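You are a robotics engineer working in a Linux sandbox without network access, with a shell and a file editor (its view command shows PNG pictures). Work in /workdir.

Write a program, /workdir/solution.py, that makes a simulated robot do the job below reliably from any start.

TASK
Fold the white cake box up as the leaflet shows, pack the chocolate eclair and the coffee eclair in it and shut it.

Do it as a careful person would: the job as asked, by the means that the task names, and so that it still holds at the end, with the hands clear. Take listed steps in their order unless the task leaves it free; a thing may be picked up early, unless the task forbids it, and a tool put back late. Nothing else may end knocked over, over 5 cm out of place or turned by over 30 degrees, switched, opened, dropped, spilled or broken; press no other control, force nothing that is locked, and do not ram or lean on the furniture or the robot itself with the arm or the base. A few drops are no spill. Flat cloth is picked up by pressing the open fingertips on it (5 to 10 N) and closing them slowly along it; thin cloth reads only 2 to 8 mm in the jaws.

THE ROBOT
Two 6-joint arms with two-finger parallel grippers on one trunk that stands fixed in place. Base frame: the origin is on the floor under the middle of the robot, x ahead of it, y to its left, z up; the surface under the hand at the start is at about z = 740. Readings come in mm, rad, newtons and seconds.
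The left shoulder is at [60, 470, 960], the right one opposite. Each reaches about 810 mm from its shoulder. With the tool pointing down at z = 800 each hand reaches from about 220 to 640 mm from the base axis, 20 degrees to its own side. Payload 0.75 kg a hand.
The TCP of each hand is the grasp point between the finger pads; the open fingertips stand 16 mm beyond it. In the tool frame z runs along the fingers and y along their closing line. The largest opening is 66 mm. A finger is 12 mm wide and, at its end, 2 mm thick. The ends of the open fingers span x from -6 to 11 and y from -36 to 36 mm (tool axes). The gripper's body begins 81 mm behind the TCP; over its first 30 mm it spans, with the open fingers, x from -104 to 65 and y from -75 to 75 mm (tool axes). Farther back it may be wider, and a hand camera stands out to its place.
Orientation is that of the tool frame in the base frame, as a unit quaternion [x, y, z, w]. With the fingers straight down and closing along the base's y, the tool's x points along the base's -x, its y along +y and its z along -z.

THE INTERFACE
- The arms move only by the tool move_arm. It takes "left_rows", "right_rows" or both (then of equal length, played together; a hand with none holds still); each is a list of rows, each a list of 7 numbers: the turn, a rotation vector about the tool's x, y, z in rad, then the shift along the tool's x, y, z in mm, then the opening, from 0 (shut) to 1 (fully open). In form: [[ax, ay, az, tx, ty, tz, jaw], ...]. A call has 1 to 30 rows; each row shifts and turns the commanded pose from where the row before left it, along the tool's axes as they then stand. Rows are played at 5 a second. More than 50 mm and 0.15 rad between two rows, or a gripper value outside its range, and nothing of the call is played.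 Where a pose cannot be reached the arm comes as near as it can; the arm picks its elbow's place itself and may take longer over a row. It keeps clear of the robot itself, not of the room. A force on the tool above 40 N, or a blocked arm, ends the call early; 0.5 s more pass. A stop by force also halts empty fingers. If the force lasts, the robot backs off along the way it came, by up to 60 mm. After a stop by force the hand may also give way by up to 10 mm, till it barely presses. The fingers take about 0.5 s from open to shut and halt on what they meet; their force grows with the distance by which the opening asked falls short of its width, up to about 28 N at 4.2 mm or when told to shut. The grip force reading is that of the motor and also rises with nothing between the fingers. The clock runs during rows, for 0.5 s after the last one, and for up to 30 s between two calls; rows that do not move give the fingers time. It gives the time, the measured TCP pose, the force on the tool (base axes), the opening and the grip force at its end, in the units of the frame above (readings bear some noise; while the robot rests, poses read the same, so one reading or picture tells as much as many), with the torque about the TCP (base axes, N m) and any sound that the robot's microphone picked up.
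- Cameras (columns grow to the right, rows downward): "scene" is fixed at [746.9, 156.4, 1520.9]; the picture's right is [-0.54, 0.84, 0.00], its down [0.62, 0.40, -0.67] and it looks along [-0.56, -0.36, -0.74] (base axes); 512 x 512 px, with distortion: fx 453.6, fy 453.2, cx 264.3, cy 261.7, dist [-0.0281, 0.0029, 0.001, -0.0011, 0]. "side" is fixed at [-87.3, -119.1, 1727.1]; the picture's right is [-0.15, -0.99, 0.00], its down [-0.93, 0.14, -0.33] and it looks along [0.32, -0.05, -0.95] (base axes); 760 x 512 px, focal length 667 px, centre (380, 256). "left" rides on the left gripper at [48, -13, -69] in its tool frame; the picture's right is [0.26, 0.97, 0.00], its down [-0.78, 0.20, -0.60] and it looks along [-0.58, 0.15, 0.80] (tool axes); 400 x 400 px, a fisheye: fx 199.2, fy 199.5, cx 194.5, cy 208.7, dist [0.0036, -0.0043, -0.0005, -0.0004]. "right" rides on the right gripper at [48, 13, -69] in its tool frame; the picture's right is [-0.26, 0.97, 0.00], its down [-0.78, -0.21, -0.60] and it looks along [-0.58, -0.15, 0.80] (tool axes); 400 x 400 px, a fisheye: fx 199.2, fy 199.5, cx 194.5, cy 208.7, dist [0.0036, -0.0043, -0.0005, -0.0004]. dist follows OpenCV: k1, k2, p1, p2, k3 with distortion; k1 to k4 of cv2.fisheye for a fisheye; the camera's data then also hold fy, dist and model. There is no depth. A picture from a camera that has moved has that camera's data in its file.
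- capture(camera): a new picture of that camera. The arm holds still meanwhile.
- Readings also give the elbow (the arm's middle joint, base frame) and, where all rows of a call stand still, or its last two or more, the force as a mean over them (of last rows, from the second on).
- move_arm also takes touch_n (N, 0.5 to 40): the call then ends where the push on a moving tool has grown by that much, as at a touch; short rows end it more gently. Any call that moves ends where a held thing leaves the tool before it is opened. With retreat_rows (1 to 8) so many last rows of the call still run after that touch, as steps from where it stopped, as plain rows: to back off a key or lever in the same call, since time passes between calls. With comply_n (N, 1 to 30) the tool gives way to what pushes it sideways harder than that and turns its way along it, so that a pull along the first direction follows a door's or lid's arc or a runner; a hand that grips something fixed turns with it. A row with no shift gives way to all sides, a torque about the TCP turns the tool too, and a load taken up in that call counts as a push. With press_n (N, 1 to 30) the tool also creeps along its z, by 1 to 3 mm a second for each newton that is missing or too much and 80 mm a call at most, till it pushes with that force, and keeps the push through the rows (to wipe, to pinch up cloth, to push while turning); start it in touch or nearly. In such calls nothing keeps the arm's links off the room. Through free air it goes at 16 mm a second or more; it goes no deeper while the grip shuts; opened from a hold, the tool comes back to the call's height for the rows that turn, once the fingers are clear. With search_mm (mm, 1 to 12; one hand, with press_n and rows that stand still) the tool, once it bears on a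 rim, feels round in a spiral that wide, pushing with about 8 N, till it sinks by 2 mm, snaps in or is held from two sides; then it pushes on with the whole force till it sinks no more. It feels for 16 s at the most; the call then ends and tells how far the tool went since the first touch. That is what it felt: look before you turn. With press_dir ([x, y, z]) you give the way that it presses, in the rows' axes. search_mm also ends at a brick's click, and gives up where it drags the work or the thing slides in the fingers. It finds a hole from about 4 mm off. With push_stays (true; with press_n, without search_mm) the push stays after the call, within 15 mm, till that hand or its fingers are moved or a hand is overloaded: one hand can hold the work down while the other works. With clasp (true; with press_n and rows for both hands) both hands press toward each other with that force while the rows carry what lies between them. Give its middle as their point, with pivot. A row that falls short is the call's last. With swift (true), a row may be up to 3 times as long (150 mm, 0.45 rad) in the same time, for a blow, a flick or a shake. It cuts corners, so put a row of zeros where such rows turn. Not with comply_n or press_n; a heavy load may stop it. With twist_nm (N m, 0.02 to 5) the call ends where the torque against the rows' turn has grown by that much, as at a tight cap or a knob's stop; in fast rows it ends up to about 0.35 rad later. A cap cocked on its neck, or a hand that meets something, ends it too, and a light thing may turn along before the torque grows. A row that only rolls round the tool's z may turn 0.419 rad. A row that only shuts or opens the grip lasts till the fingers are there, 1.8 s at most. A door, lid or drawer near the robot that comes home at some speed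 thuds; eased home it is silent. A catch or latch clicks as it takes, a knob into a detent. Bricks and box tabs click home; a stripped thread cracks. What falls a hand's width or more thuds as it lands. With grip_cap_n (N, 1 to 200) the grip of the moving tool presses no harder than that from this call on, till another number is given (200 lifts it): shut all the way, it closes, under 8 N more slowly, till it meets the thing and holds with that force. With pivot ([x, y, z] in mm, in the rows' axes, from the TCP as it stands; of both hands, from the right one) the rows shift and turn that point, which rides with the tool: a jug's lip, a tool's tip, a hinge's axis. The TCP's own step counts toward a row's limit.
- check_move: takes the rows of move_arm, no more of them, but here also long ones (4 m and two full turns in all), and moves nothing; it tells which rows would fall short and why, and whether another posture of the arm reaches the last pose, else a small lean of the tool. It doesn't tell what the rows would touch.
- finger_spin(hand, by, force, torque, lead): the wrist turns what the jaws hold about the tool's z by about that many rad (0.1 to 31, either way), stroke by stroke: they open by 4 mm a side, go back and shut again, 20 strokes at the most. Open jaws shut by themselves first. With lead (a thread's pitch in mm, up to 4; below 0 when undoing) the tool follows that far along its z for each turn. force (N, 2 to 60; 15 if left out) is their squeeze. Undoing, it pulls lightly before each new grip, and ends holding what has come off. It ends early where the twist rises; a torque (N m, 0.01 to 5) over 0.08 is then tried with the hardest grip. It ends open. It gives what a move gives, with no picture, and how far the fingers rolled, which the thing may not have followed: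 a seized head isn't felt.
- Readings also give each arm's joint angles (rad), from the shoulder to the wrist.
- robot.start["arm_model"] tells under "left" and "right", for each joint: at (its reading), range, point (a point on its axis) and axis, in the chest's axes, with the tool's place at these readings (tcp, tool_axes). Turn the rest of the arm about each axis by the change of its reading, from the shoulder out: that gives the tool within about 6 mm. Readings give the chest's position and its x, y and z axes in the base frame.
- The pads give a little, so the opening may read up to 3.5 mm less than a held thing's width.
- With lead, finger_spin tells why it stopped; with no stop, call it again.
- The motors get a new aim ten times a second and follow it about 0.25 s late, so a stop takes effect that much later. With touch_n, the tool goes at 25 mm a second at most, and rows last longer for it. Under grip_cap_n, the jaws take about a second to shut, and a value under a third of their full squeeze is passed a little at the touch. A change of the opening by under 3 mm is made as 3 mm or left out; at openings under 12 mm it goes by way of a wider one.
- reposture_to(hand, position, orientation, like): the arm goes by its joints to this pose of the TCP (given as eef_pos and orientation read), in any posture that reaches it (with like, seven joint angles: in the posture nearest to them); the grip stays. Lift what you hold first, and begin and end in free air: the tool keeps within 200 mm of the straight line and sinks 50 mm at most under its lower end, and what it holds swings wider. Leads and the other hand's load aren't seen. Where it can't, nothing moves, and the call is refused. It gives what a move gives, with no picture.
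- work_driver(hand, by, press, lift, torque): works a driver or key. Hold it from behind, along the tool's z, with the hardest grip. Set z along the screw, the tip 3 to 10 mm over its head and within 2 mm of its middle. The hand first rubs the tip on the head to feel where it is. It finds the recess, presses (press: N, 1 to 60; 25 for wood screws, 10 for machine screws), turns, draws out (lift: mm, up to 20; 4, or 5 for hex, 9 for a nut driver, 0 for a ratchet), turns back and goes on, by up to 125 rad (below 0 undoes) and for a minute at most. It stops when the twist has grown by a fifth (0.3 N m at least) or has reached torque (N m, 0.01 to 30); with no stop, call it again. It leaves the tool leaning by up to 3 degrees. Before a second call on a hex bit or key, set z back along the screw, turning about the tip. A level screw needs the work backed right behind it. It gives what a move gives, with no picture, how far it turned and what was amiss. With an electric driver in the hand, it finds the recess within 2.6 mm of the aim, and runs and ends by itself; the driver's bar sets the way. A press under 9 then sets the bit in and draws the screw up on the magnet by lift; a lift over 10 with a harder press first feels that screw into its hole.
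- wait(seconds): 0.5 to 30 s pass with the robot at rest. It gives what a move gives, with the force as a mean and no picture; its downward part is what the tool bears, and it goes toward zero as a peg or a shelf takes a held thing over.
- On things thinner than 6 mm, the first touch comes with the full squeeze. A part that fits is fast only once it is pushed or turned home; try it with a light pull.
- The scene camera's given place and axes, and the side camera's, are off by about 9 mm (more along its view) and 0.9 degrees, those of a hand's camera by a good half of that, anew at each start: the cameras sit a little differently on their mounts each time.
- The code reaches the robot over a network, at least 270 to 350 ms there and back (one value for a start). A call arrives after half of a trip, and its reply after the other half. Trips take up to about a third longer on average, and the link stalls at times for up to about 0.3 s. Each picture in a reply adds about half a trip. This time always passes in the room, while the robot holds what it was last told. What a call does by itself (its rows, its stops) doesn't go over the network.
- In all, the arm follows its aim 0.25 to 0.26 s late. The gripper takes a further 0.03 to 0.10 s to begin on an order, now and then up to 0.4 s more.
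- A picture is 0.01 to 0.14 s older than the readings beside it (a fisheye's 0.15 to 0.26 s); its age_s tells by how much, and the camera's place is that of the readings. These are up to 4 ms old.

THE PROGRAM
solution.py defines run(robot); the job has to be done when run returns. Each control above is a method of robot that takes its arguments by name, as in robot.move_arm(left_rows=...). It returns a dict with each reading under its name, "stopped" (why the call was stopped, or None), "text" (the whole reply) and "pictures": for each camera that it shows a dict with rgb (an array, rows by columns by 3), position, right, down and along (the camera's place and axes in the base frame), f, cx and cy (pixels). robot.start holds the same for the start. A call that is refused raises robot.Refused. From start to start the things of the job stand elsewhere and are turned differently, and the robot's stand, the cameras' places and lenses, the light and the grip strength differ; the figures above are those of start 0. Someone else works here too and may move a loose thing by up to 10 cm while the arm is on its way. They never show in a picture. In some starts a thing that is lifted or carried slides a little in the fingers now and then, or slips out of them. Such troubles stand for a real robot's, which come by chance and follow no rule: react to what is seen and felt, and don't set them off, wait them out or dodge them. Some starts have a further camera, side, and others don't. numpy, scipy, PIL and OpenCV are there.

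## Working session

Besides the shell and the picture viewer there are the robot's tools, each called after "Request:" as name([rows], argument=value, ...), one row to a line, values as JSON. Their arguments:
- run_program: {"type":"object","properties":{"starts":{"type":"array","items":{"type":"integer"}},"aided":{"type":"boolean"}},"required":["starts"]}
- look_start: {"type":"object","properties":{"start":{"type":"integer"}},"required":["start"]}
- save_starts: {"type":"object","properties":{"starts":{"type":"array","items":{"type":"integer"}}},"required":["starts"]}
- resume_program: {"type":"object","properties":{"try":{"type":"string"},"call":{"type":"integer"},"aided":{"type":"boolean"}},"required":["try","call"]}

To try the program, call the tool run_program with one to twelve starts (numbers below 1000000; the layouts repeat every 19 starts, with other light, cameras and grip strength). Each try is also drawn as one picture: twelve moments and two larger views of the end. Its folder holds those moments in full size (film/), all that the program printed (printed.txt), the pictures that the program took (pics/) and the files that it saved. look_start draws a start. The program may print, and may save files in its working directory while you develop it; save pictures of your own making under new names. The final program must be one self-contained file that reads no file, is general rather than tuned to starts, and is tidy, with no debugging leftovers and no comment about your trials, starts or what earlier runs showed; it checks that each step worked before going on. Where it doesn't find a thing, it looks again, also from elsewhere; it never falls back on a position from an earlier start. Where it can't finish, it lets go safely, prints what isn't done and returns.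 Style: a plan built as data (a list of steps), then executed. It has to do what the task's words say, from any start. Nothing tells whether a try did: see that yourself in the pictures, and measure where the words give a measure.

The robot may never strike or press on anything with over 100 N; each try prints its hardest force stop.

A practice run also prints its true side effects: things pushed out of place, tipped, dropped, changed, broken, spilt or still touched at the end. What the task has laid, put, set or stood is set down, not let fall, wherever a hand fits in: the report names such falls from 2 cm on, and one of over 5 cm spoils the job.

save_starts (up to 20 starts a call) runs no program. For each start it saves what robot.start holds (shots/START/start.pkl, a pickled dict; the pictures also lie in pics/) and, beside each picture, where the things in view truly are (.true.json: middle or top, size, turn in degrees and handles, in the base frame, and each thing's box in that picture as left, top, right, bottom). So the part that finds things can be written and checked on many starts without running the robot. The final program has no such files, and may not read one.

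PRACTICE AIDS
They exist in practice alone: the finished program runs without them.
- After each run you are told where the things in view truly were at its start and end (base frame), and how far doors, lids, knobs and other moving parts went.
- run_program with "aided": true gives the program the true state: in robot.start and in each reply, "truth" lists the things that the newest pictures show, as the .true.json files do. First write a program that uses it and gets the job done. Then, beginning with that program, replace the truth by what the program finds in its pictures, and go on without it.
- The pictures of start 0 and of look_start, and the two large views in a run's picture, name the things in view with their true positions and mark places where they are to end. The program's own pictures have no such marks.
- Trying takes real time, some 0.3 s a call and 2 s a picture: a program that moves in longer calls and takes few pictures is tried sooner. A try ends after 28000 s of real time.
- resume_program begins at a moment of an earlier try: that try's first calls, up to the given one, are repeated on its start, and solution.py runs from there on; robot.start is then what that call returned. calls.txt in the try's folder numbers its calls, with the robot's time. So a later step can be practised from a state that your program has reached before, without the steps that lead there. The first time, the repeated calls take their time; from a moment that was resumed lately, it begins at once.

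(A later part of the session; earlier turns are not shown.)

```bash
cd /workdir; for r in 036 038 040 041 042; do echo "# $r"; sed -n '/^def main/,$p' runs/${r}_start2/solution.py | cut -c1-250; done; for r in 035 037 038 042; do echo "# $r"; cut -c1-200 runs/${r}_start2/printed.txt | tail -16; done
```

```text
# 036
def main(g):
    for k in range(2):
        drag(g, 'right', flat_pose([365, -175, 0]), at=(0, -10), yaw=-90)
        if abs(g.mem['B'][1, 3] + 175) < 8: break
    hold(g, 'right', (0, -10), -90, (0, 25), push=20); g.mark('held')
    B = where(g); h = 'left'; a = g.arms[h]; u = 0; N = ['front', 'inner']
    def L(v, z, t, gap=0, lu=0, cmd=None):
        return fing(B, down(0, (lu, -t)), (u, v, z), 1, gap)[0], gap if cmd is None else cmd
    g.go(h, L(200, 80, 42)); g.go(h, L(195, 8, 42), step=14); g.settle(h)
    for v, z, t in [(172, 8, 42), (155, 18, 42), (135, 30, 42), (112, 40, 42), (90, 42, 40)]:
        g.go(h, L(v, z, t), step=2, rest=4); peek(g, f'{v}', N, *HANDS)
    g.mark('front up')
    for v, z, t, w in [(89, 42, 40, 25), (88, 40, 35, 42), (88, 35, 25, 40), (88, 24, 15, 32), (88, 19, 8, 20), (88, 18, 3, 10)]:
        g.go(h, L(v, z, t, w, lu=8), step=1.5, turn=0.02, rest=5, grip_cap_n=200); peek(g, f'{t} {w}', N, *HANDS)
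    g.mark('rolled')
# 038
def main(g):
    B = where(g); h = 'left'; a = g.arms[h]; u = -15; N = ['front', 'inner']
    def U(v, z, t, gap, lu=0): return fing(B, down(0, (lu, -t)), (u, v, z), -1, gap)
    g.go(h, U(150, 115, 30, 48)); g.go(h, U(145, 72, 30, 48), step=10); g.settle(h)
    for v, z, t, w, lu in [(100, 80, 30, 48, 0), (66, 78, 28, 48, 0), (50, 56, 22, 46, 5), (52, 38, 18, 38, 10), (60, 26, 14, 29, 14), (70, 20, 10, 18, 18), (78, 18, 6, 8, 22)]:
        follow(g, h, a.course([U(v, z, t, w, lu)], 2, 0.02), grip_cap_n=200); g.go(h, a.aim, rest=5); peek(g, f'{t} {w}', N, *HANDS)
    g.pic('left'); g.pic('right'); g.pic('scene')
    g.mark('rolled')
# 040
def main(g):
    B = where(g); h = 'left'; a = g.arms[h]; N = ['front', 'inner']
    r = g.arms['right']
    g.go(h, (shifted(a.aim, -2 * Z), 5), rest=3); B = where(g); B = B @ pose(p=[0, 0, 0])
    P = lambda v, z: (B @ pose(down(0, (-10, 45)), [52, v, z]), 0)
    g.go('right', shifted(r.aim, [0, -20, 70])); g.go('right', P(20, 100)); g.go('right', P(70, 68), step=12); g.settle('right'); peek(g, 'above', N, *HANDS)
    g.go('right', P(82, 64), P(82, 56), step=2)
    for f in (8, 16, 24, 30):
        r.push = -f * Z; g.go('right', r.aim, rest=10); peek(g, f'{f}', N, *HANDS)
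    g.pic('right'); g.pic('left'); g.pic('scene')
    r.push = 0 * Z; g.go('right', r.aim, r.aim, r.aim, P(60, 80)); peek(g, 'off', N, *HANDS)
    a.push = 0 * Z; g.go(h, (a.aim, 30), rest=10); peek(g, 'open', N, *HANDS)
# 041
def main(g):
    B = where(g); h = 'left'; a = g.arms[h]; N = ['front', 'inner']
    r = g.arms['right']
    g.go(h, (B @ pose(down(0, (27, 0)), [-24, 82, 15]), 8), step=2, turn=0.02, rest=4); peek(g, 'upright', N, *HANDS); B = where(g)
    g.go('right', shifted(r.aim, [0, -20, 70]))
    P = lambda v, z: (B @ pose(down(-90, (-18, 20)), [60, v, z]), 0)
    g.go('right', P(50, 110)); g.go('right', P(80, 68), step=12); g.settle('right'); peek(g, 'above', N, *HANDS)
    print(apply(inv(B), apply(g.mem['dB'], g.truth['top']['centre'])))
    g.go('right', P(80, 55), step=2)
    for f in (8, 16, 24, 30):
        r.push = -f * Z; g.go('right', r.aim, rest=10); peek(g, f'{f}', N, *HANDS)
    g.pic('right'); g.pic('left'); g.pic('scene')
    r.push = 0 * Z; g.go('right', r.aim, r.aim, r.aim, P(70, 90)); peek(g, 'off', N, *HANDS)
    a.push = 0 * Z; g.go(h, (a.aim, 30), rest=10); peek(g, 'open', N, *HANDS)
# 042
def main(g):
    B = where(g); h = 'left'; a = g.arms[h]; N = ['front', 'inner']
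    r = g.arms['right']
    g.go(h, (B @ pose(down(0, (27, 0)), [-40, 115, 15]), 8), step=2, turn=0.02, rest=4); peek(g, 'upright', N, *HANDS); B = where(g)
    g.go('right', shifted(r.aim, [0, -20, 70]))
    P = lambda v, z: (B @ pose(down(-90, (-18, 20)), [60, v, z]), 0)
    g.go('right', P(50, 110)); g.go('right', P(80, 68), step=12); g.settle('right'); peek(g, 'above', N, *HANDS)
    print(apply(inv(B), apply(g.mem['dB'], g.truth['top']['centre'])))
    g.go('right', P(80, 55), step=2)
    for f in (8, 16, 24, 30):
        r.push = -f * Z; g.go('right', r.aim, rest=10); peek(g, f'{f}', N, *HANDS)
    g.pic('right'); g.pic('left'); g.pic('scene')
    r.push = 0 * Z; g.go('right', r.aim, r.aim, r.aim, P(70, 90)); peek(g, 'off', N, *HANDS)
    a.push = 0 * Z; g.go(h, (a.aim, 30), rest=10); peek(g, 'open', N, *HANDS)
# 035
[244] state: | far back ear=78 far front ear=75 far side=85 near back ear=78 near front ear=69 near side=77 | 375,-208,741 7
[251] slid: r -2,153,-0 e -2,1,-2 w65.5 g1 F 6,9,9 | near front ear=68 | 375,-212,742 7
[255] pick w58/65: r -0,151,14 e -0,-3,-3 w47.6 g0 F 6,5,7 | far front ear=74 inner=-1 top=2 | 375,-216,742 7
[257] state: |  | 375,-220,742 7
[264] slid: r -2,155,0 e -2,3,-2 w66.1 g0 F 9,12,5 |  | 375,-221,742 7
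[268] pick w58/65: r -0,155,15 e -0,0,-2 w47.6 g7 F 7,6,5 | inner=18 top=16 | 375,-226,742 7
[270] state: | inner=5 top=3 | 375,-233,742 7
[278] r13 w52/55: r -0,152,19 e -0,2,0 w43.8 g12 F 3,3,14 | far back ear=77 inner=42 top=9 | 376,-240,741 8
[280] state: | front=-1 inner=20 top=3 | 375,-244,742 8
[287] r23 w47/52: r 0,151,18 e 0,2,-0 w38.6 g8 F 4,3,15 | front=0 inner=62 top=6 | 375,-250,742 8
MARK lifted call 290
# 037
[314] 20: l -8,123,36 e 2,5,-8 w64.1 g1 F 2,-2,-10 r -0,-12,4 e 1,-0,1 w49.0 g0 F -4,-5,29 | front=7 top=6 | 377,-192,741 5
[316] 45: l -8,110,52 e 2,8,-9 w64.4 g2 F -7,15,3 r -0,-12,4 e 1,-0,1 w49.0 g0 F -3,-5,30 | front=21 inner=61 top=16 | 377,-192,741 5
[318] 70: l 2,88,69 e 12,6,-1 w63.8 g1 F -6,15,6 r -0,-12,4 e 1,-0,1 w49.0 g0 F -3,-5,31 | far front ear=81 far side=78 front=59 inner=36 near front ear=78 near side=73 top=8 | 378,-192,741 5
[320] 92: l 1,65,78 e 11,2,8 w65.5 g0 F -6,13,9 r -0,-12,4 e 1,-0,1 w49.0 g0 F -4,-4,30 | far front ear=88 front=85 inner=35 near front ear=88 top=7 | 378,-192,741 5
[322] held: l -0,64,78 e 10,1,8 w65.5 g0 F -3,8,8 r 0,-12,4 e 1,-0,1 w49.0 g0 F -3,-5,30 | front=86 | 378,-192,741 5
MARK front up call 323
[326] rest: l -10,153,65 e 0,1,-3 w66.1 g0 F 7,-11,-8 r 0,-12,4 e 1,-0,1 w49.0 g0 F -4,-5,30 | far front ear=75 front=40 near front ear=69 top=6 | 378,-192,741 5
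[329] again: l -5,93,40 e 5,3,-2 w0.0 g23 F -7,14,6 r 1,-12,4 e 2,0,1 w49.0 g0 F -4,-5,30 | far front ear=87 far side=77 front=79 near front ear=86 near side=72 | 378,-192,741 5
MARK again call 330
[332] 42 25: l -2,90,39 e 8,12,-12 w23.8 g0 F -8,18,2 r 1,-12,4 e 2,0,1 w49.0 g0 F -3,-4,28 | far front ear=115 far side=76 front=95 inner=34 near front ear=107 top=5 | 378,-192,741 5
[334] 35 42: l 1,88,34 e 11,17,-18 w40.6 g0 F -11,25,-0 r 3,-14,4 e 4,-2,1 w49.0 g0 F -3,-5,28 | far front ear=149 far side=65 front=107 near front ear=149 near side=65 | 380,-194,741 4
[336] 25 40: l 4,82,35 e 14,12,-8 w40.9 g0 F -9,26,3 r 4,-15,4 e 5,-3,1 w49.0 g0 F -3,-5,30 | far front ear=154 far side=54 front=115 near front ear=154 near side=54 | 381,-195,741 3
[338] 15 32: l 5,76,38 e 16,3,10 w33.6 g0 F -3,15,8 r 4,-15,4 e 5,-3,1 w49.0 g0 F -3,-4,29 | far front ear=158 far side=48 front=120 near front ear=158 near side=48 | 381,-195,741 3
[340] 10 20: l 6,72,42 e 16,-6,22 w20.3 g2 F -2,11,13 r 3,-14,4 e 4,-2,1 w49.0 g0 F -3,-4,28 | far front ear=149 far side=49 front=116 near front ear=149 near side=49 | 381,-195,741 3
[342] 6 10: l 6,74,48 e 16,-9,30 w9.9 g2 F -1,10,15 r 3,-14,4 e 4,-2,1 w49.0 g0 F -3,-5,28 | far front ear=127 far side=53 front=107 near front ear=127 near side=52 | 381,-194,741 3
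MARK rolled call 343
# 038
[336] 30 48: l -14,121,68 e 1,-0,0 w47.8 g0 F -7,12,3 r -0,-12,4 e 2,0,1 w49.0 g0 F -3,-3,29 | far back ear=77 far front ear=82 far side=77 front=65 inner=38 near back ear=78 near front ear=80 near si
[341] 28 48: l -14,87,67 e 1,0,0 w47.8 g0 F -3,9,3 r 0,-11,4 e 2,0,1 w49.0 g0 F -3,-3,29 | far front ear=88 front=86 inner=42 near front ear=88 top=8 | 378,-192,741 5
[345] 22 46: l -13,70,51 e 2,-1,3 w45.2 g1 F -6,17,7 r -0,-11,4 e 2,0,1 w49.0 g1 F -3,-4,29 | far front ear=93 far side=78 front=91 inner=67 near front ear=100 near side=77 top=15 | 378,-192,741 5
[349] 18 38: l -11,67,40 e 3,-4,8 w39.1 g0 F -2,8,20 r 0,-12,4 e 2,0,1 w49.0 g0 F -3,-4,29 | far front ear=91 far side=81 inner=97 near front ear=92 near side=82 top=14 | 379,-192,741 5
[352] 14 29: l -12,71,24 e 2,-3,1 w29.9 g4 F 1,1,15 r 0,-12,4 e 2,0,1 w49.0 g0 F -3,-3,30 | far front ear=90 far side=85 front=90 inner=114 near front ear=90 near side=85 top=28 | 379,-192,741 4
stopped: stopped in row 6 (left hand): the held thing left the tool; the commanded pose is now the 
[355] 10 18: l -17,79,8 e -0,1,-1 w17.7 g3 F -3,12,0 r 0,-10,5 e 3,1,2 w49.0 g0 F 3,1,1 | far side=87 inner=122 near side=87 top=46 | 379,-191,741 5
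stopped: stopped in row 3 (left hand): the force on the tool passed its limit at 40 N (the readings
[358] 6 8: l -16,84,16 e 0,0,0 w10.7 g12 F 2,-9,-2 r 1,-7,9 e 4,5,6 w49.0 g0 F 2,1,1 | far side=88 inner=120 near side=88 top=59 | 379,-186,746 5 t1
MARK rolled call 362
# 042
[369] upright: l -40,119,10 e 0,4,-5 w8.7 g7 F -0,4,-3 r -3,-45,48 e -1,-2,-1 w49.0 g0 F 4,2,-5 | far back ear=77 far front ear=90 far side=88 front=90 inner=119 near back ear=78 near front ear=90 nea
[375] above: l -18,79,12 e 0,3,-3 w8.7 g7 F -1,1,-2 r 59,81,66 e -1,1,-2 w0.0 g18 F -10,-8,-0 | top=60 | 354,-149,744 6
[-0.5 81.5 55. ]
[378] 8: l -20,79,12 e -2,2,-3 w8.7 g7 F 0,-0,-3 r 61,81,56 e 1,1,1 w0.0 g18 F 6,4,13 | top=61 | 352,-150,744 6 t2
[380] 16: l -20,79,12 e -2,2,-3 w8.7 g7 F 0,-0,-4 r 60,81,55 e 0,1,-0 w0.0 g19 F 6,3,20 | inner=118 top=62 | 352,-150,744 6 t2
[382] 24: l -20,79,12 e -2,2,-3 w9.0 g7 F 0,-0,-4 r 60,81,54 e 0,1,-1 w0.0 g18 F -6,-5,26 | inner=108 top=72 | 352,-150,744 6 t1
   TEXT heard: click, click
[384] 30: l -19,79,12 e -1,3,-3 w9.0 g7 F -1,0,-4 r 60,80,53 e 0,0,-2 w0.0 g18 F -4,-4,30 | far side=89 inner=99 near side=89 top=81 | 352,-150,743 6 t1
[389] off: l -20,79,12 e -2,2,-3 w9.0 g7 F -0,-0,-3 r 63,69,91 e 3,-1,1 w0.0 g18 F 17,12,-5 | top=82 | 352,-150,743 6 t1
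[391] open: l -19,77,15 e -1,1,-0 w29.9 g0 F 1,-1,-6 r 63,69,92 e 3,-1,2 w0.0 g19 F 14,10,-5 | top=80 | 352,-150,741 6
```

```bash
cd /workdir; ls; ls dev; wc -l dev/*.py
```

```text
dev
pics
runs
shots
solution.py
start0
v
arm0.py
cal0.py
calib.py
cam.py
dbg.py
e1.py
e10.py
e11.py
e2.py
e3.py
e4.py
e5.py
e6.py
e7.py
e8.py
e9.py
e_shut.py
fing.py
fit0.py
h.py
h2.py
kin.py
kp.py
maps.py
mk.py
model.py
mont.py
prep.py
rig.py
tilt.py
tr.py
trk.py
trk2.py
trk3.py
util.py
   84 dev/arm0.py
   26 dev/cal0.py
  198 dev/calib.py
   39 dev/cam.py
   56 dev/dbg.py
   18 dev/e1.py
    6 dev/e10.py
   20 dev/e11.py
   35 dev/e2.py
   23 dev/e3.py
   20 dev/e4.py
    2 dev/e5.py
   17 dev/e6.py
    5 dev/e7.py
    6 dev/e8.py
   14 dev/e9.py
   20 dev/e_shut.py
   47 dev/fing.py
   47 dev/fit0.py
   87 dev/h.py
   98 dev/h2.py
   85 dev/kin.py
    9 dev/kp.py
   13 dev/maps.py
   11 dev/mk.py
   50 dev/model.py
   19 dev/mont.py
   34 dev/prep.py
  170 dev/rig.py
    8 dev/tilt.py
   10 dev/tr.py
   25 dev/trk.py
   22 dev/trk2.py
   15 dev/trk3.py
   29 dev/util.py
 1368 total
```

```bash
cd /workdir/dev; cat kin.py cam.py model.py rig.py
```

```text
import numpy as np
import cv2
from scipy.spatial.transform import Rotation, Slerp

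TABLE = 740.0
SHOULDER = {"left": np.array([60.0, 470.0, 960.0]), "right": np.array([60.0, -470.0, 960.0])}
MIRROR = {"left": np.array([-1, 1, 1, -1, 1, -1.0]), "right": np.ones(6)}
Q_LOW = np.array([-3.054, -1.815, 0.035, -3.054, -1.833, -3.054])
Q_HIGH = np.array([3.054, 1.222, 3.107, 3.054, 2.199, 3.054])
X, Y, Z = np.eye(3)


def rot(vector):
    return cv2.Rodrigues(np.asarray(vector, float))[0]


def rotvec(matrix):
    return Rotation.from_matrix(matrix).as_rotvec()


def pose(R=np.eye(3), p=(0, 0, 0)):
    T = np.eye(4)
    T[:3, :3], T[:3, 3] = R, p
    return T


def inv(T):
    return pose(T[:3, :3].T, -T[:3, :3].T @ T[:3, 3])


def apply(T, points):
    return np.asarray(points, float) @ T[:3, :3].T + T[:3, 3]


def unit(v):
    v = np.asarray(v, float)
    return v / np.linalg.norm(v)


FLANGE = rot(Y * np.pi / 2)


def chain(hand, q):
    """Tool pose, and the points and axes of the six joints."""
    q = np.asarray(q) * MIRROR[hand]
    R1 = rot(Z * q[0])
    R2 = R1 @ rot(Y * q[1])
    R3 = R2 @ rot(Y * (q[2] - np.pi / 2))
    R4 = R3 @ rot(X * q[3])
    R5 = R4 @ rot(Y * q[4])
    R6 = R5 @ rot(X * q[5])
    shoulder = SHOULDER[hand]
    elbow = shoulder + R2 @ [60, 0, 300]
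    wrist = elbow + R3 @ [300, 0, 0]
    points = np.array([shoulder, shoulder, elbow, wrist, wrist, wrist])
    axes = np.array([Z, R1[:, 1], R1[:, 1], R3[:, 0], R4[:, 1], R5[:, 0]]) * MIRROR[hand][:, None]
    return pose(R6 @ FLANGE, wrist + R5 @ [199.7, 0, 0]), points, axes


def forward(hand, q):
    return chain(hand, q)[0]


def jacobian(hand, q):
    T, points, axes = chain(hand, q)
    return np.vstack([np.cross(axes, T[:3, 3] - points).T, axes.T])


def inverse(hand, T):
    """Elbow-up joint angles for a tool pose, or None where it is out of reach."""
    w = T[:3, 3] - 199.7 * T[:3, 2] - SHOULDER[hand]
    yaw = np.arctan2(w[1], w[0])
    r = np.hypot(w[0], w[1])
    d = np.hypot(r, w[2])
    upper, bend = np.hypot(60, 300), np.arctan2(60, 300)
    if d > upper + 299.5:
        return None
    lift = np.arccos((upper ** 2 + d ** 2 - 300 ** 2) / (2 * upper * d))
    knee = np.arccos((upper ** 2 + 300 ** 2 - d ** 2) / (2 * upper * 300))
    q2 = np.pi / 2 - np.arctan2(w[2], r) - lift - bend
    q3 = np.pi - knee + bend
    M = (rot(Z * yaw) @ rot(Y * (q2 + q3 - np.pi / 2))).T @ T[:3, :3] @ FLANGE.T
    q = np.array([yaw, q2, q3, np.arctan2(M[1, 0], -M[2, 0]), np.arccos(np.clip(M[0, 0], -1, 1)),
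                  np.arctan2(M[0, 1], M[0, 2])]) * MIRROR[hand]
    return q if np.all(q > Q_LOW) and np.all(q < Q_HIGH) else None


def camera_pose(picture):
    R = np.array([picture["right"], picture["down"], picture["along"]], float).T
    u, _, vt = np.linalg.svd(R)
    return pose(u @ vt, picture["position"])


def project(picture, points):
    """Pixels of points given in the camera's own frame."""
    x, y, z = np.moveaxis(np.asarray(points, float), -1, 0)
    k = picture.get("dist", np.zeros(5))
    if picture.get("model") == "fisheye":
        r = np.maximum(np.hypot(x, y), 1e-9)
        t = np.arctan2(r, z)
        t2 = np.minimum(t, 1.5) ** 2
        s = t * (1 + t2 * (k[0] + t2 * (k[1] + t2 * (k[2] + t2 * k[3])))) / r
        a, b = x * s, y * s
    else:
        z = np.maximum(z, 1e-3)
        x, y = np.clip(x / z, -1.5, 1.5), np.clip(y / z, -1.5, 1.5)
        r2 = x * x + y * y
        s = 1 + r2 * (k[0] + r2 * (k[1] + r2 * k[4]))
        a = x * s + 2 * k[2] * x * y + k[3] * (r2 + 2 * x * x)
        b = y * s + k[2] * (r2 + 2 * y * y) + 2 * k[3] * x * y
    return np.stack([picture["cx"] + picture["f"] * a, picture["cy"] + picture.get("fy", picture["f"]) * b], -1)


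def rays(picture, pixels):
    """Unit rays in the camera's own frame."""
    pixels = np.asarray(pixels, float).reshape(-1, 1, 2)
    K = np.array([[picture["f"], 0, picture["cx"]], [0, picture.get("fy", picture["f"]), picture["cy"]], [0, 0, 1]])
    k = np.asarray(picture.get("dist", np.zeros(5)), float)
    if picture.get("model") == "fisheye":
        flat = cv2.fisheye.undistortPoints(pixels, K, k)
    else:
        flat = cv2.undistortPoints(pixels, K, k)
    d = np.column_stack([flat.reshape(-1, 2), np.ones(len(flat))])
    return d / np.linalg.norm(d, axis=1, keepdims=True)


# The blank, flat, in the box frame: u across (away from the robot), v toward the front wall.
BOARD = 3.0
HALF_PANELS = {
    # name: (parent, hinge point, hinge axis, outline of the half at u > 0)
    "base": (None, None, None, [(0, 86.6), (81.5, 86.6), (81.5, -86.6), (0, -86.6)]),
    "front": ("base", (0, 86.6), X, [(0, 135.6), (81.5, 135.6), (81.5, 86.6), (0, 86.6)]),
    "top": ("front", (0, 135.6), X, [(0, 142.3), (79, 142.3), (79, 135.6), (0, 135.6)]),
    "inner": ("top", (0, 142.3), X, [(0, 188.5), (27, 188.5), (29, 192), (61, 192), (63, 188.5),
                                     (76.3, 188.5), (79, 142.3), (0, 142.3)]),
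    "back": ("base", (0, -86.6), -X, [(0, -86.6), (81.5, -86.6), (81.5, -135.5), (0, -135.5)]),
    "lid": ("back", (0, -135.5), -X, [(0, -135.5), (77.2, -135.5), (77.2, -299.1), (0, -299.1)]),
    "flap": ("lid", (0, -299.1), -X, [(0, -299.1), (72, -299.1), (60, -339), (0, -339)]),
}
PAIRED_PANELS = {
    "side": ("base", (81.5, 0), -Y, [(81.5, 83.3), (130.5, 83.3), (130.5, -83.3), (81.5, -83.3)]),
    "front ear": ("side", (0, 83.3), X, [(84.5, 83.3), (84.5, 142), (118, 142), (129, 122), (129, 83.3)]),
    "back ear": ("side", (0, -83.3), -X, [(84.5, -83.3), (129, -83.3), (129, -119), (118, -139.5),
                                          (84.5, -139.5)]),
    "wing": ("lid", (77.2, 0), -Y, [(77.2, -142), (87, -146), (97, -156), (108, -171), (117, -187),
                                    (117, -277), (77.2, -292)]),
}
SIDES = {"far": 1, "near": -1}


def build_panels():
    panels = {}
    for name, (parent, point, axis, half) in HALF_PANELS.items():
        panels[name] = (parent, point, axis, np.array(half[1:-1] + [(-u, v) for u, v in half[-2:0:-1]], float))
    for side, sign in SIDES.items():
        for name, (parent, point, axis, outline) in PAIRED_PANELS.items():
            panels[f"{side} {name}"] = (f"{side} side" if parent == "side" else parent, (point[0] * sign, point[1]),
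                                        axis * [1, sign, 1], np.array(outline[::sign], float) * [sign, 1])
    return panels


PANELS = build_panels()


def panel_poses(angles):
    """For each panel, where its flat points get to (box frame) at these crease angles in degrees."""
    poses = {}
    for name, (parent, point, axis, _) in PANELS.items():
        if parent is None:
            poses[name] = np.eye(4)
        else:
            R, c = rot(axis * np.radians(angles.get(name, 0.0))), np.array([*point, BOARD / 2])
            poses[name] = poses[parent] @ pose(R, c - R @ c)
    return poses


HANDS = ("left", "right")
SPAN = 66.0
DOWN = np.diag([-1.0, 1.0, -1.0])
SOFTNESS = np.radians([0.45, 0.22, 0.2, 0.25, 0.25, 1.0])


class GiveUp(Exception):
    pass


def down(yaw=0.0, lean=(0.0, 0.0)):
    """Fingers down, turned by yaw about the vertical, then swung by so many degrees to point toward lean."""
    return rot(np.cross(np.radians([lean[0], lean[1], 0.0]), Z)) @ rot(Z * np.radians(yaw)) @ DOWN


def between(A, B, t):
    return pose(A[:3, :3] @ rot(rotvec(A[:3, :3].T @ B[:3, :3]) * t), A[:3, 3] + (B[:3, 3] - A[:3, 3]) * t)


def apart(A, B):
    return np.linalg.norm(B[:3, 3] - A[:3, 3]), np.linalg.norm(rotvec(A[:3, :3].T @ B[:3, :3]))


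def shifted(T, by):
    return pose(T[:3, :3], T[:3, 3] + by)


class Arm:
    """One arm: its calibration, and the commands that bring the true fingertips to a pose."""

    def __init__(self, name):
        self.name = name
        self.offsets, self.mount = np.zeros(6), MOUNT[name]
        self.q = self.command = self.aim = None
        self.gap = self.width = SPAN
        self.way, self.trim = np.zeros(6), np.zeros(6)
        self.push, self.load = np.zeros(3), np.zeros(3)

    def tip(self):
        return forward(self.name, self.q + self.offsets) @ TIP

    def camera(self):
        return forward(self.name, self.q + self.offsets) @ self.mount

    def joints_for(self, T):
        q = inverse(self.name, T @ inv(TIP))
        return None if q is None else q - self.offsets

    def slack(self, q):
        """By how much each joint sags under the arm's weight, and by how much friction holds it back."""
        T, points, axes = chain(self.name, q)
        hand = T[:3, 3] - 100 * T[:3, 2]
        lever = lambda p, j: axes[j] @ np.cross(Z, p - points[j]) / 1000
        shoulder = 0.6 * lever(points[2], 1) + 0.8 * lever(points[3], 1) + lever(hand, 1)
        elbow = 0.8 * lever(points[3], 2) + lever(hand, 2)
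        sag = [0, -1.32 * shoulder, -0.4 * elbow, -6 * lever(hand, 3), -3 * lever(hand, 4), 0]
        return np.radians(sag), np.radians([0.1, 0.08 + 0.68 * shoulder, 0.3, 0.1, 0.11, 0.1])

    def row(self, T, gap):
        q, before = self.joints_for(T), self.joints_for(self.aim)
        if q is None:
            raise GiveUp(f"the {self.name} hand cannot reach {T[:3, 3].round()}")
        if before is not None:
            self.way = np.clip(self.way + (q - before) / np.radians(0.12), -1, 1)
        sag, friction = self.slack(q)
        self.load = self.load + np.clip(self.push - self.load, -7, 7)
        give = SOFTNESS * (jacobian(self.name, q)[:3].T @ self.load) / 1000
        command = forward(self.name, q + sag + friction * self.way + give + self.trim)
        step = untwist(inv(self.command) @ command)
        self.command, self.aim, self.gap = command, T, gap
        return [float(x) for x in (*step, np.clip(gap / SPAN, 0, 1))]

    def parts(self, A, B):
        """Into how many rows the way from A to B has to be split."""
        distance, angle = apart(A, B)
        a, b = self.joints_for(A), self.joints_for(B)
        turn = 0 if a is None or b is None else np.abs(a - b).max()
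        return int(np.ceil(max(distance / 32, angle / 0.115, turn / 0.17, 1) - 1e-6))

    def course(self, stops, step, turn):
        """Evenly spaced poses and openings through the stops, each a pose or a pose with an opening."""
        A, gap, out = self.aim, self.gap, []
        for stop in stops:
            B, to = stop if isinstance(stop, tuple) else (stop, gap)
            distance, angle = apart(A, B)
            count = int(np.ceil(max(distance / step, angle / turn, abs(to - gap) / 22, 1) - 1e-6))
            out += [(between(A, B, k / count), gap + (to - gap) * k / count) for k in range(1, count + 1)]
            A, gap = B, to
        return out


class Rig:
    """The robot, moved by the poses of its fingertips."""

    def __init__(self, robot):
        self.robot = robot
        self.arms = {name: Arm(name) for name in HANDS}
        self.reading = {}
        self.note(robot.start)

    def note(self, reply):
        self.reading = {**self.reading, **reply}
        for name, arm in self.arms.items():
            if f"{name}_joint angles" in reply:
                arm.q = np.delete(np.array(reply[f"{name}_joint angles"], float), 2)
                arm.width = reply[f"{name}_grip_width"]
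        return reply

    def call(self, control, **arguments):
        return self.note(getattr(self.robot, control)(**arguments))

    def look(self, camera):
        return self.call("capture", camera=camera)["pictures"][camera]

    def anchor(self, hand, rise=0.0):
        """Gives the arm an absolute command near where it is, so that the commanded pose is known."""
        arm = self.arms[hand]
        T = shifted(forward(hand, arm.q + arm.slack(arm.q)[0]), Z * rise)
        self.call("reposture_to", hand=hand, position=T[:3, 3].tolist(),
                  orientation=Rotation.from_matrix(T[:3, :3]).as_quat().tolist())
        arm.command, arm.aim, arm.way, arm.trim = T, arm.tip(), np.zeros(6), np.zeros(6)

    def refine(self, courses, rest):
        """Pads the courses to one length, and splits the rows in which a joint would turn too far."""
        count = max(len(c) for c in courses.values())
        out = {hand: [(self.arms[hand].aim, self.arms[hand].gap)] for hand in courses}
        for k in range(count):
            goals = {hand: c[min(k, len(c) - 1)] for hand, c in courses.items()}
            parts = max(self.arms[hand].parts(out[hand][-1][0], goal[0]) for hand, goal in goals.items())
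            for hand, (B, gap) in goals.items():
                A = out[hand][-1][0]
                out[hand] += [(between(A, B, i / parts), gap) for i in range(1, parts + 1)]
        return {hand: c[1:] + c[-1:] * rest for hand, c in out.items()}

    def play(self, courses, rest=1, **options):
        """Plays lists of (pose, opening), one row each, for one hand or both. False if it was stopped."""
        courses = self.refine(courses, rest)
        for first in range(0, max(len(c) for c in courses.values()), 30):
            rows = {f"{hand}_rows": [self.arms[hand].row(*goal) for goal in c[first:first + 30]]
                    for hand, c in courses.items()}
            reply = self.call("move_arm", **rows, **options)
            if reply["stopped"]:
                print("stopped:", reply["stopped"][:90])
                for hand, arm in self.arms.items():
                    arm.command, arm.aim = forward(hand, arm.q + arm.slack(arm.q)[0]), arm.tip()
                    arm.way, arm.trim, arm.load = np.zeros(6), np.zeros(6), np.zeros(3)
                return False
        return True

    def go(self, hand, *stops, step=28.0, turn=0.09, rest=1, **options):
        return self.play({hand: self.arms[hand].course(stops, step, turn)}, rest, **options)

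    def go_both(self, left, right, step=28.0, turn=0.09, rest=1, **options):
        return self.play({"left": self.arms["left"].course(left, step, turn),
                          "right": self.arms["right"].course(right, step, turn)}, rest, **options)

    def error(self, hand):
        arm = self.arms[hand]
        return arm.tip()[:3, 3] - arm.aim[:3, 3]

    def settle(self, hand, tolerance=1.5, tries=2):
        """In free air: trims the command till the fingertips are where they were sent."""
        arm = self.arms[hand]
        for _ in range(tries):
            if np.linalg.norm(self.error(hand)) < tolerance:
                break
            arm.trim = np.clip(arm.trim + 0.8 * (arm.joints_for(arm.aim) - arm.q), -0.02, 0.02)
            self.go(hand, arm.aim)
```

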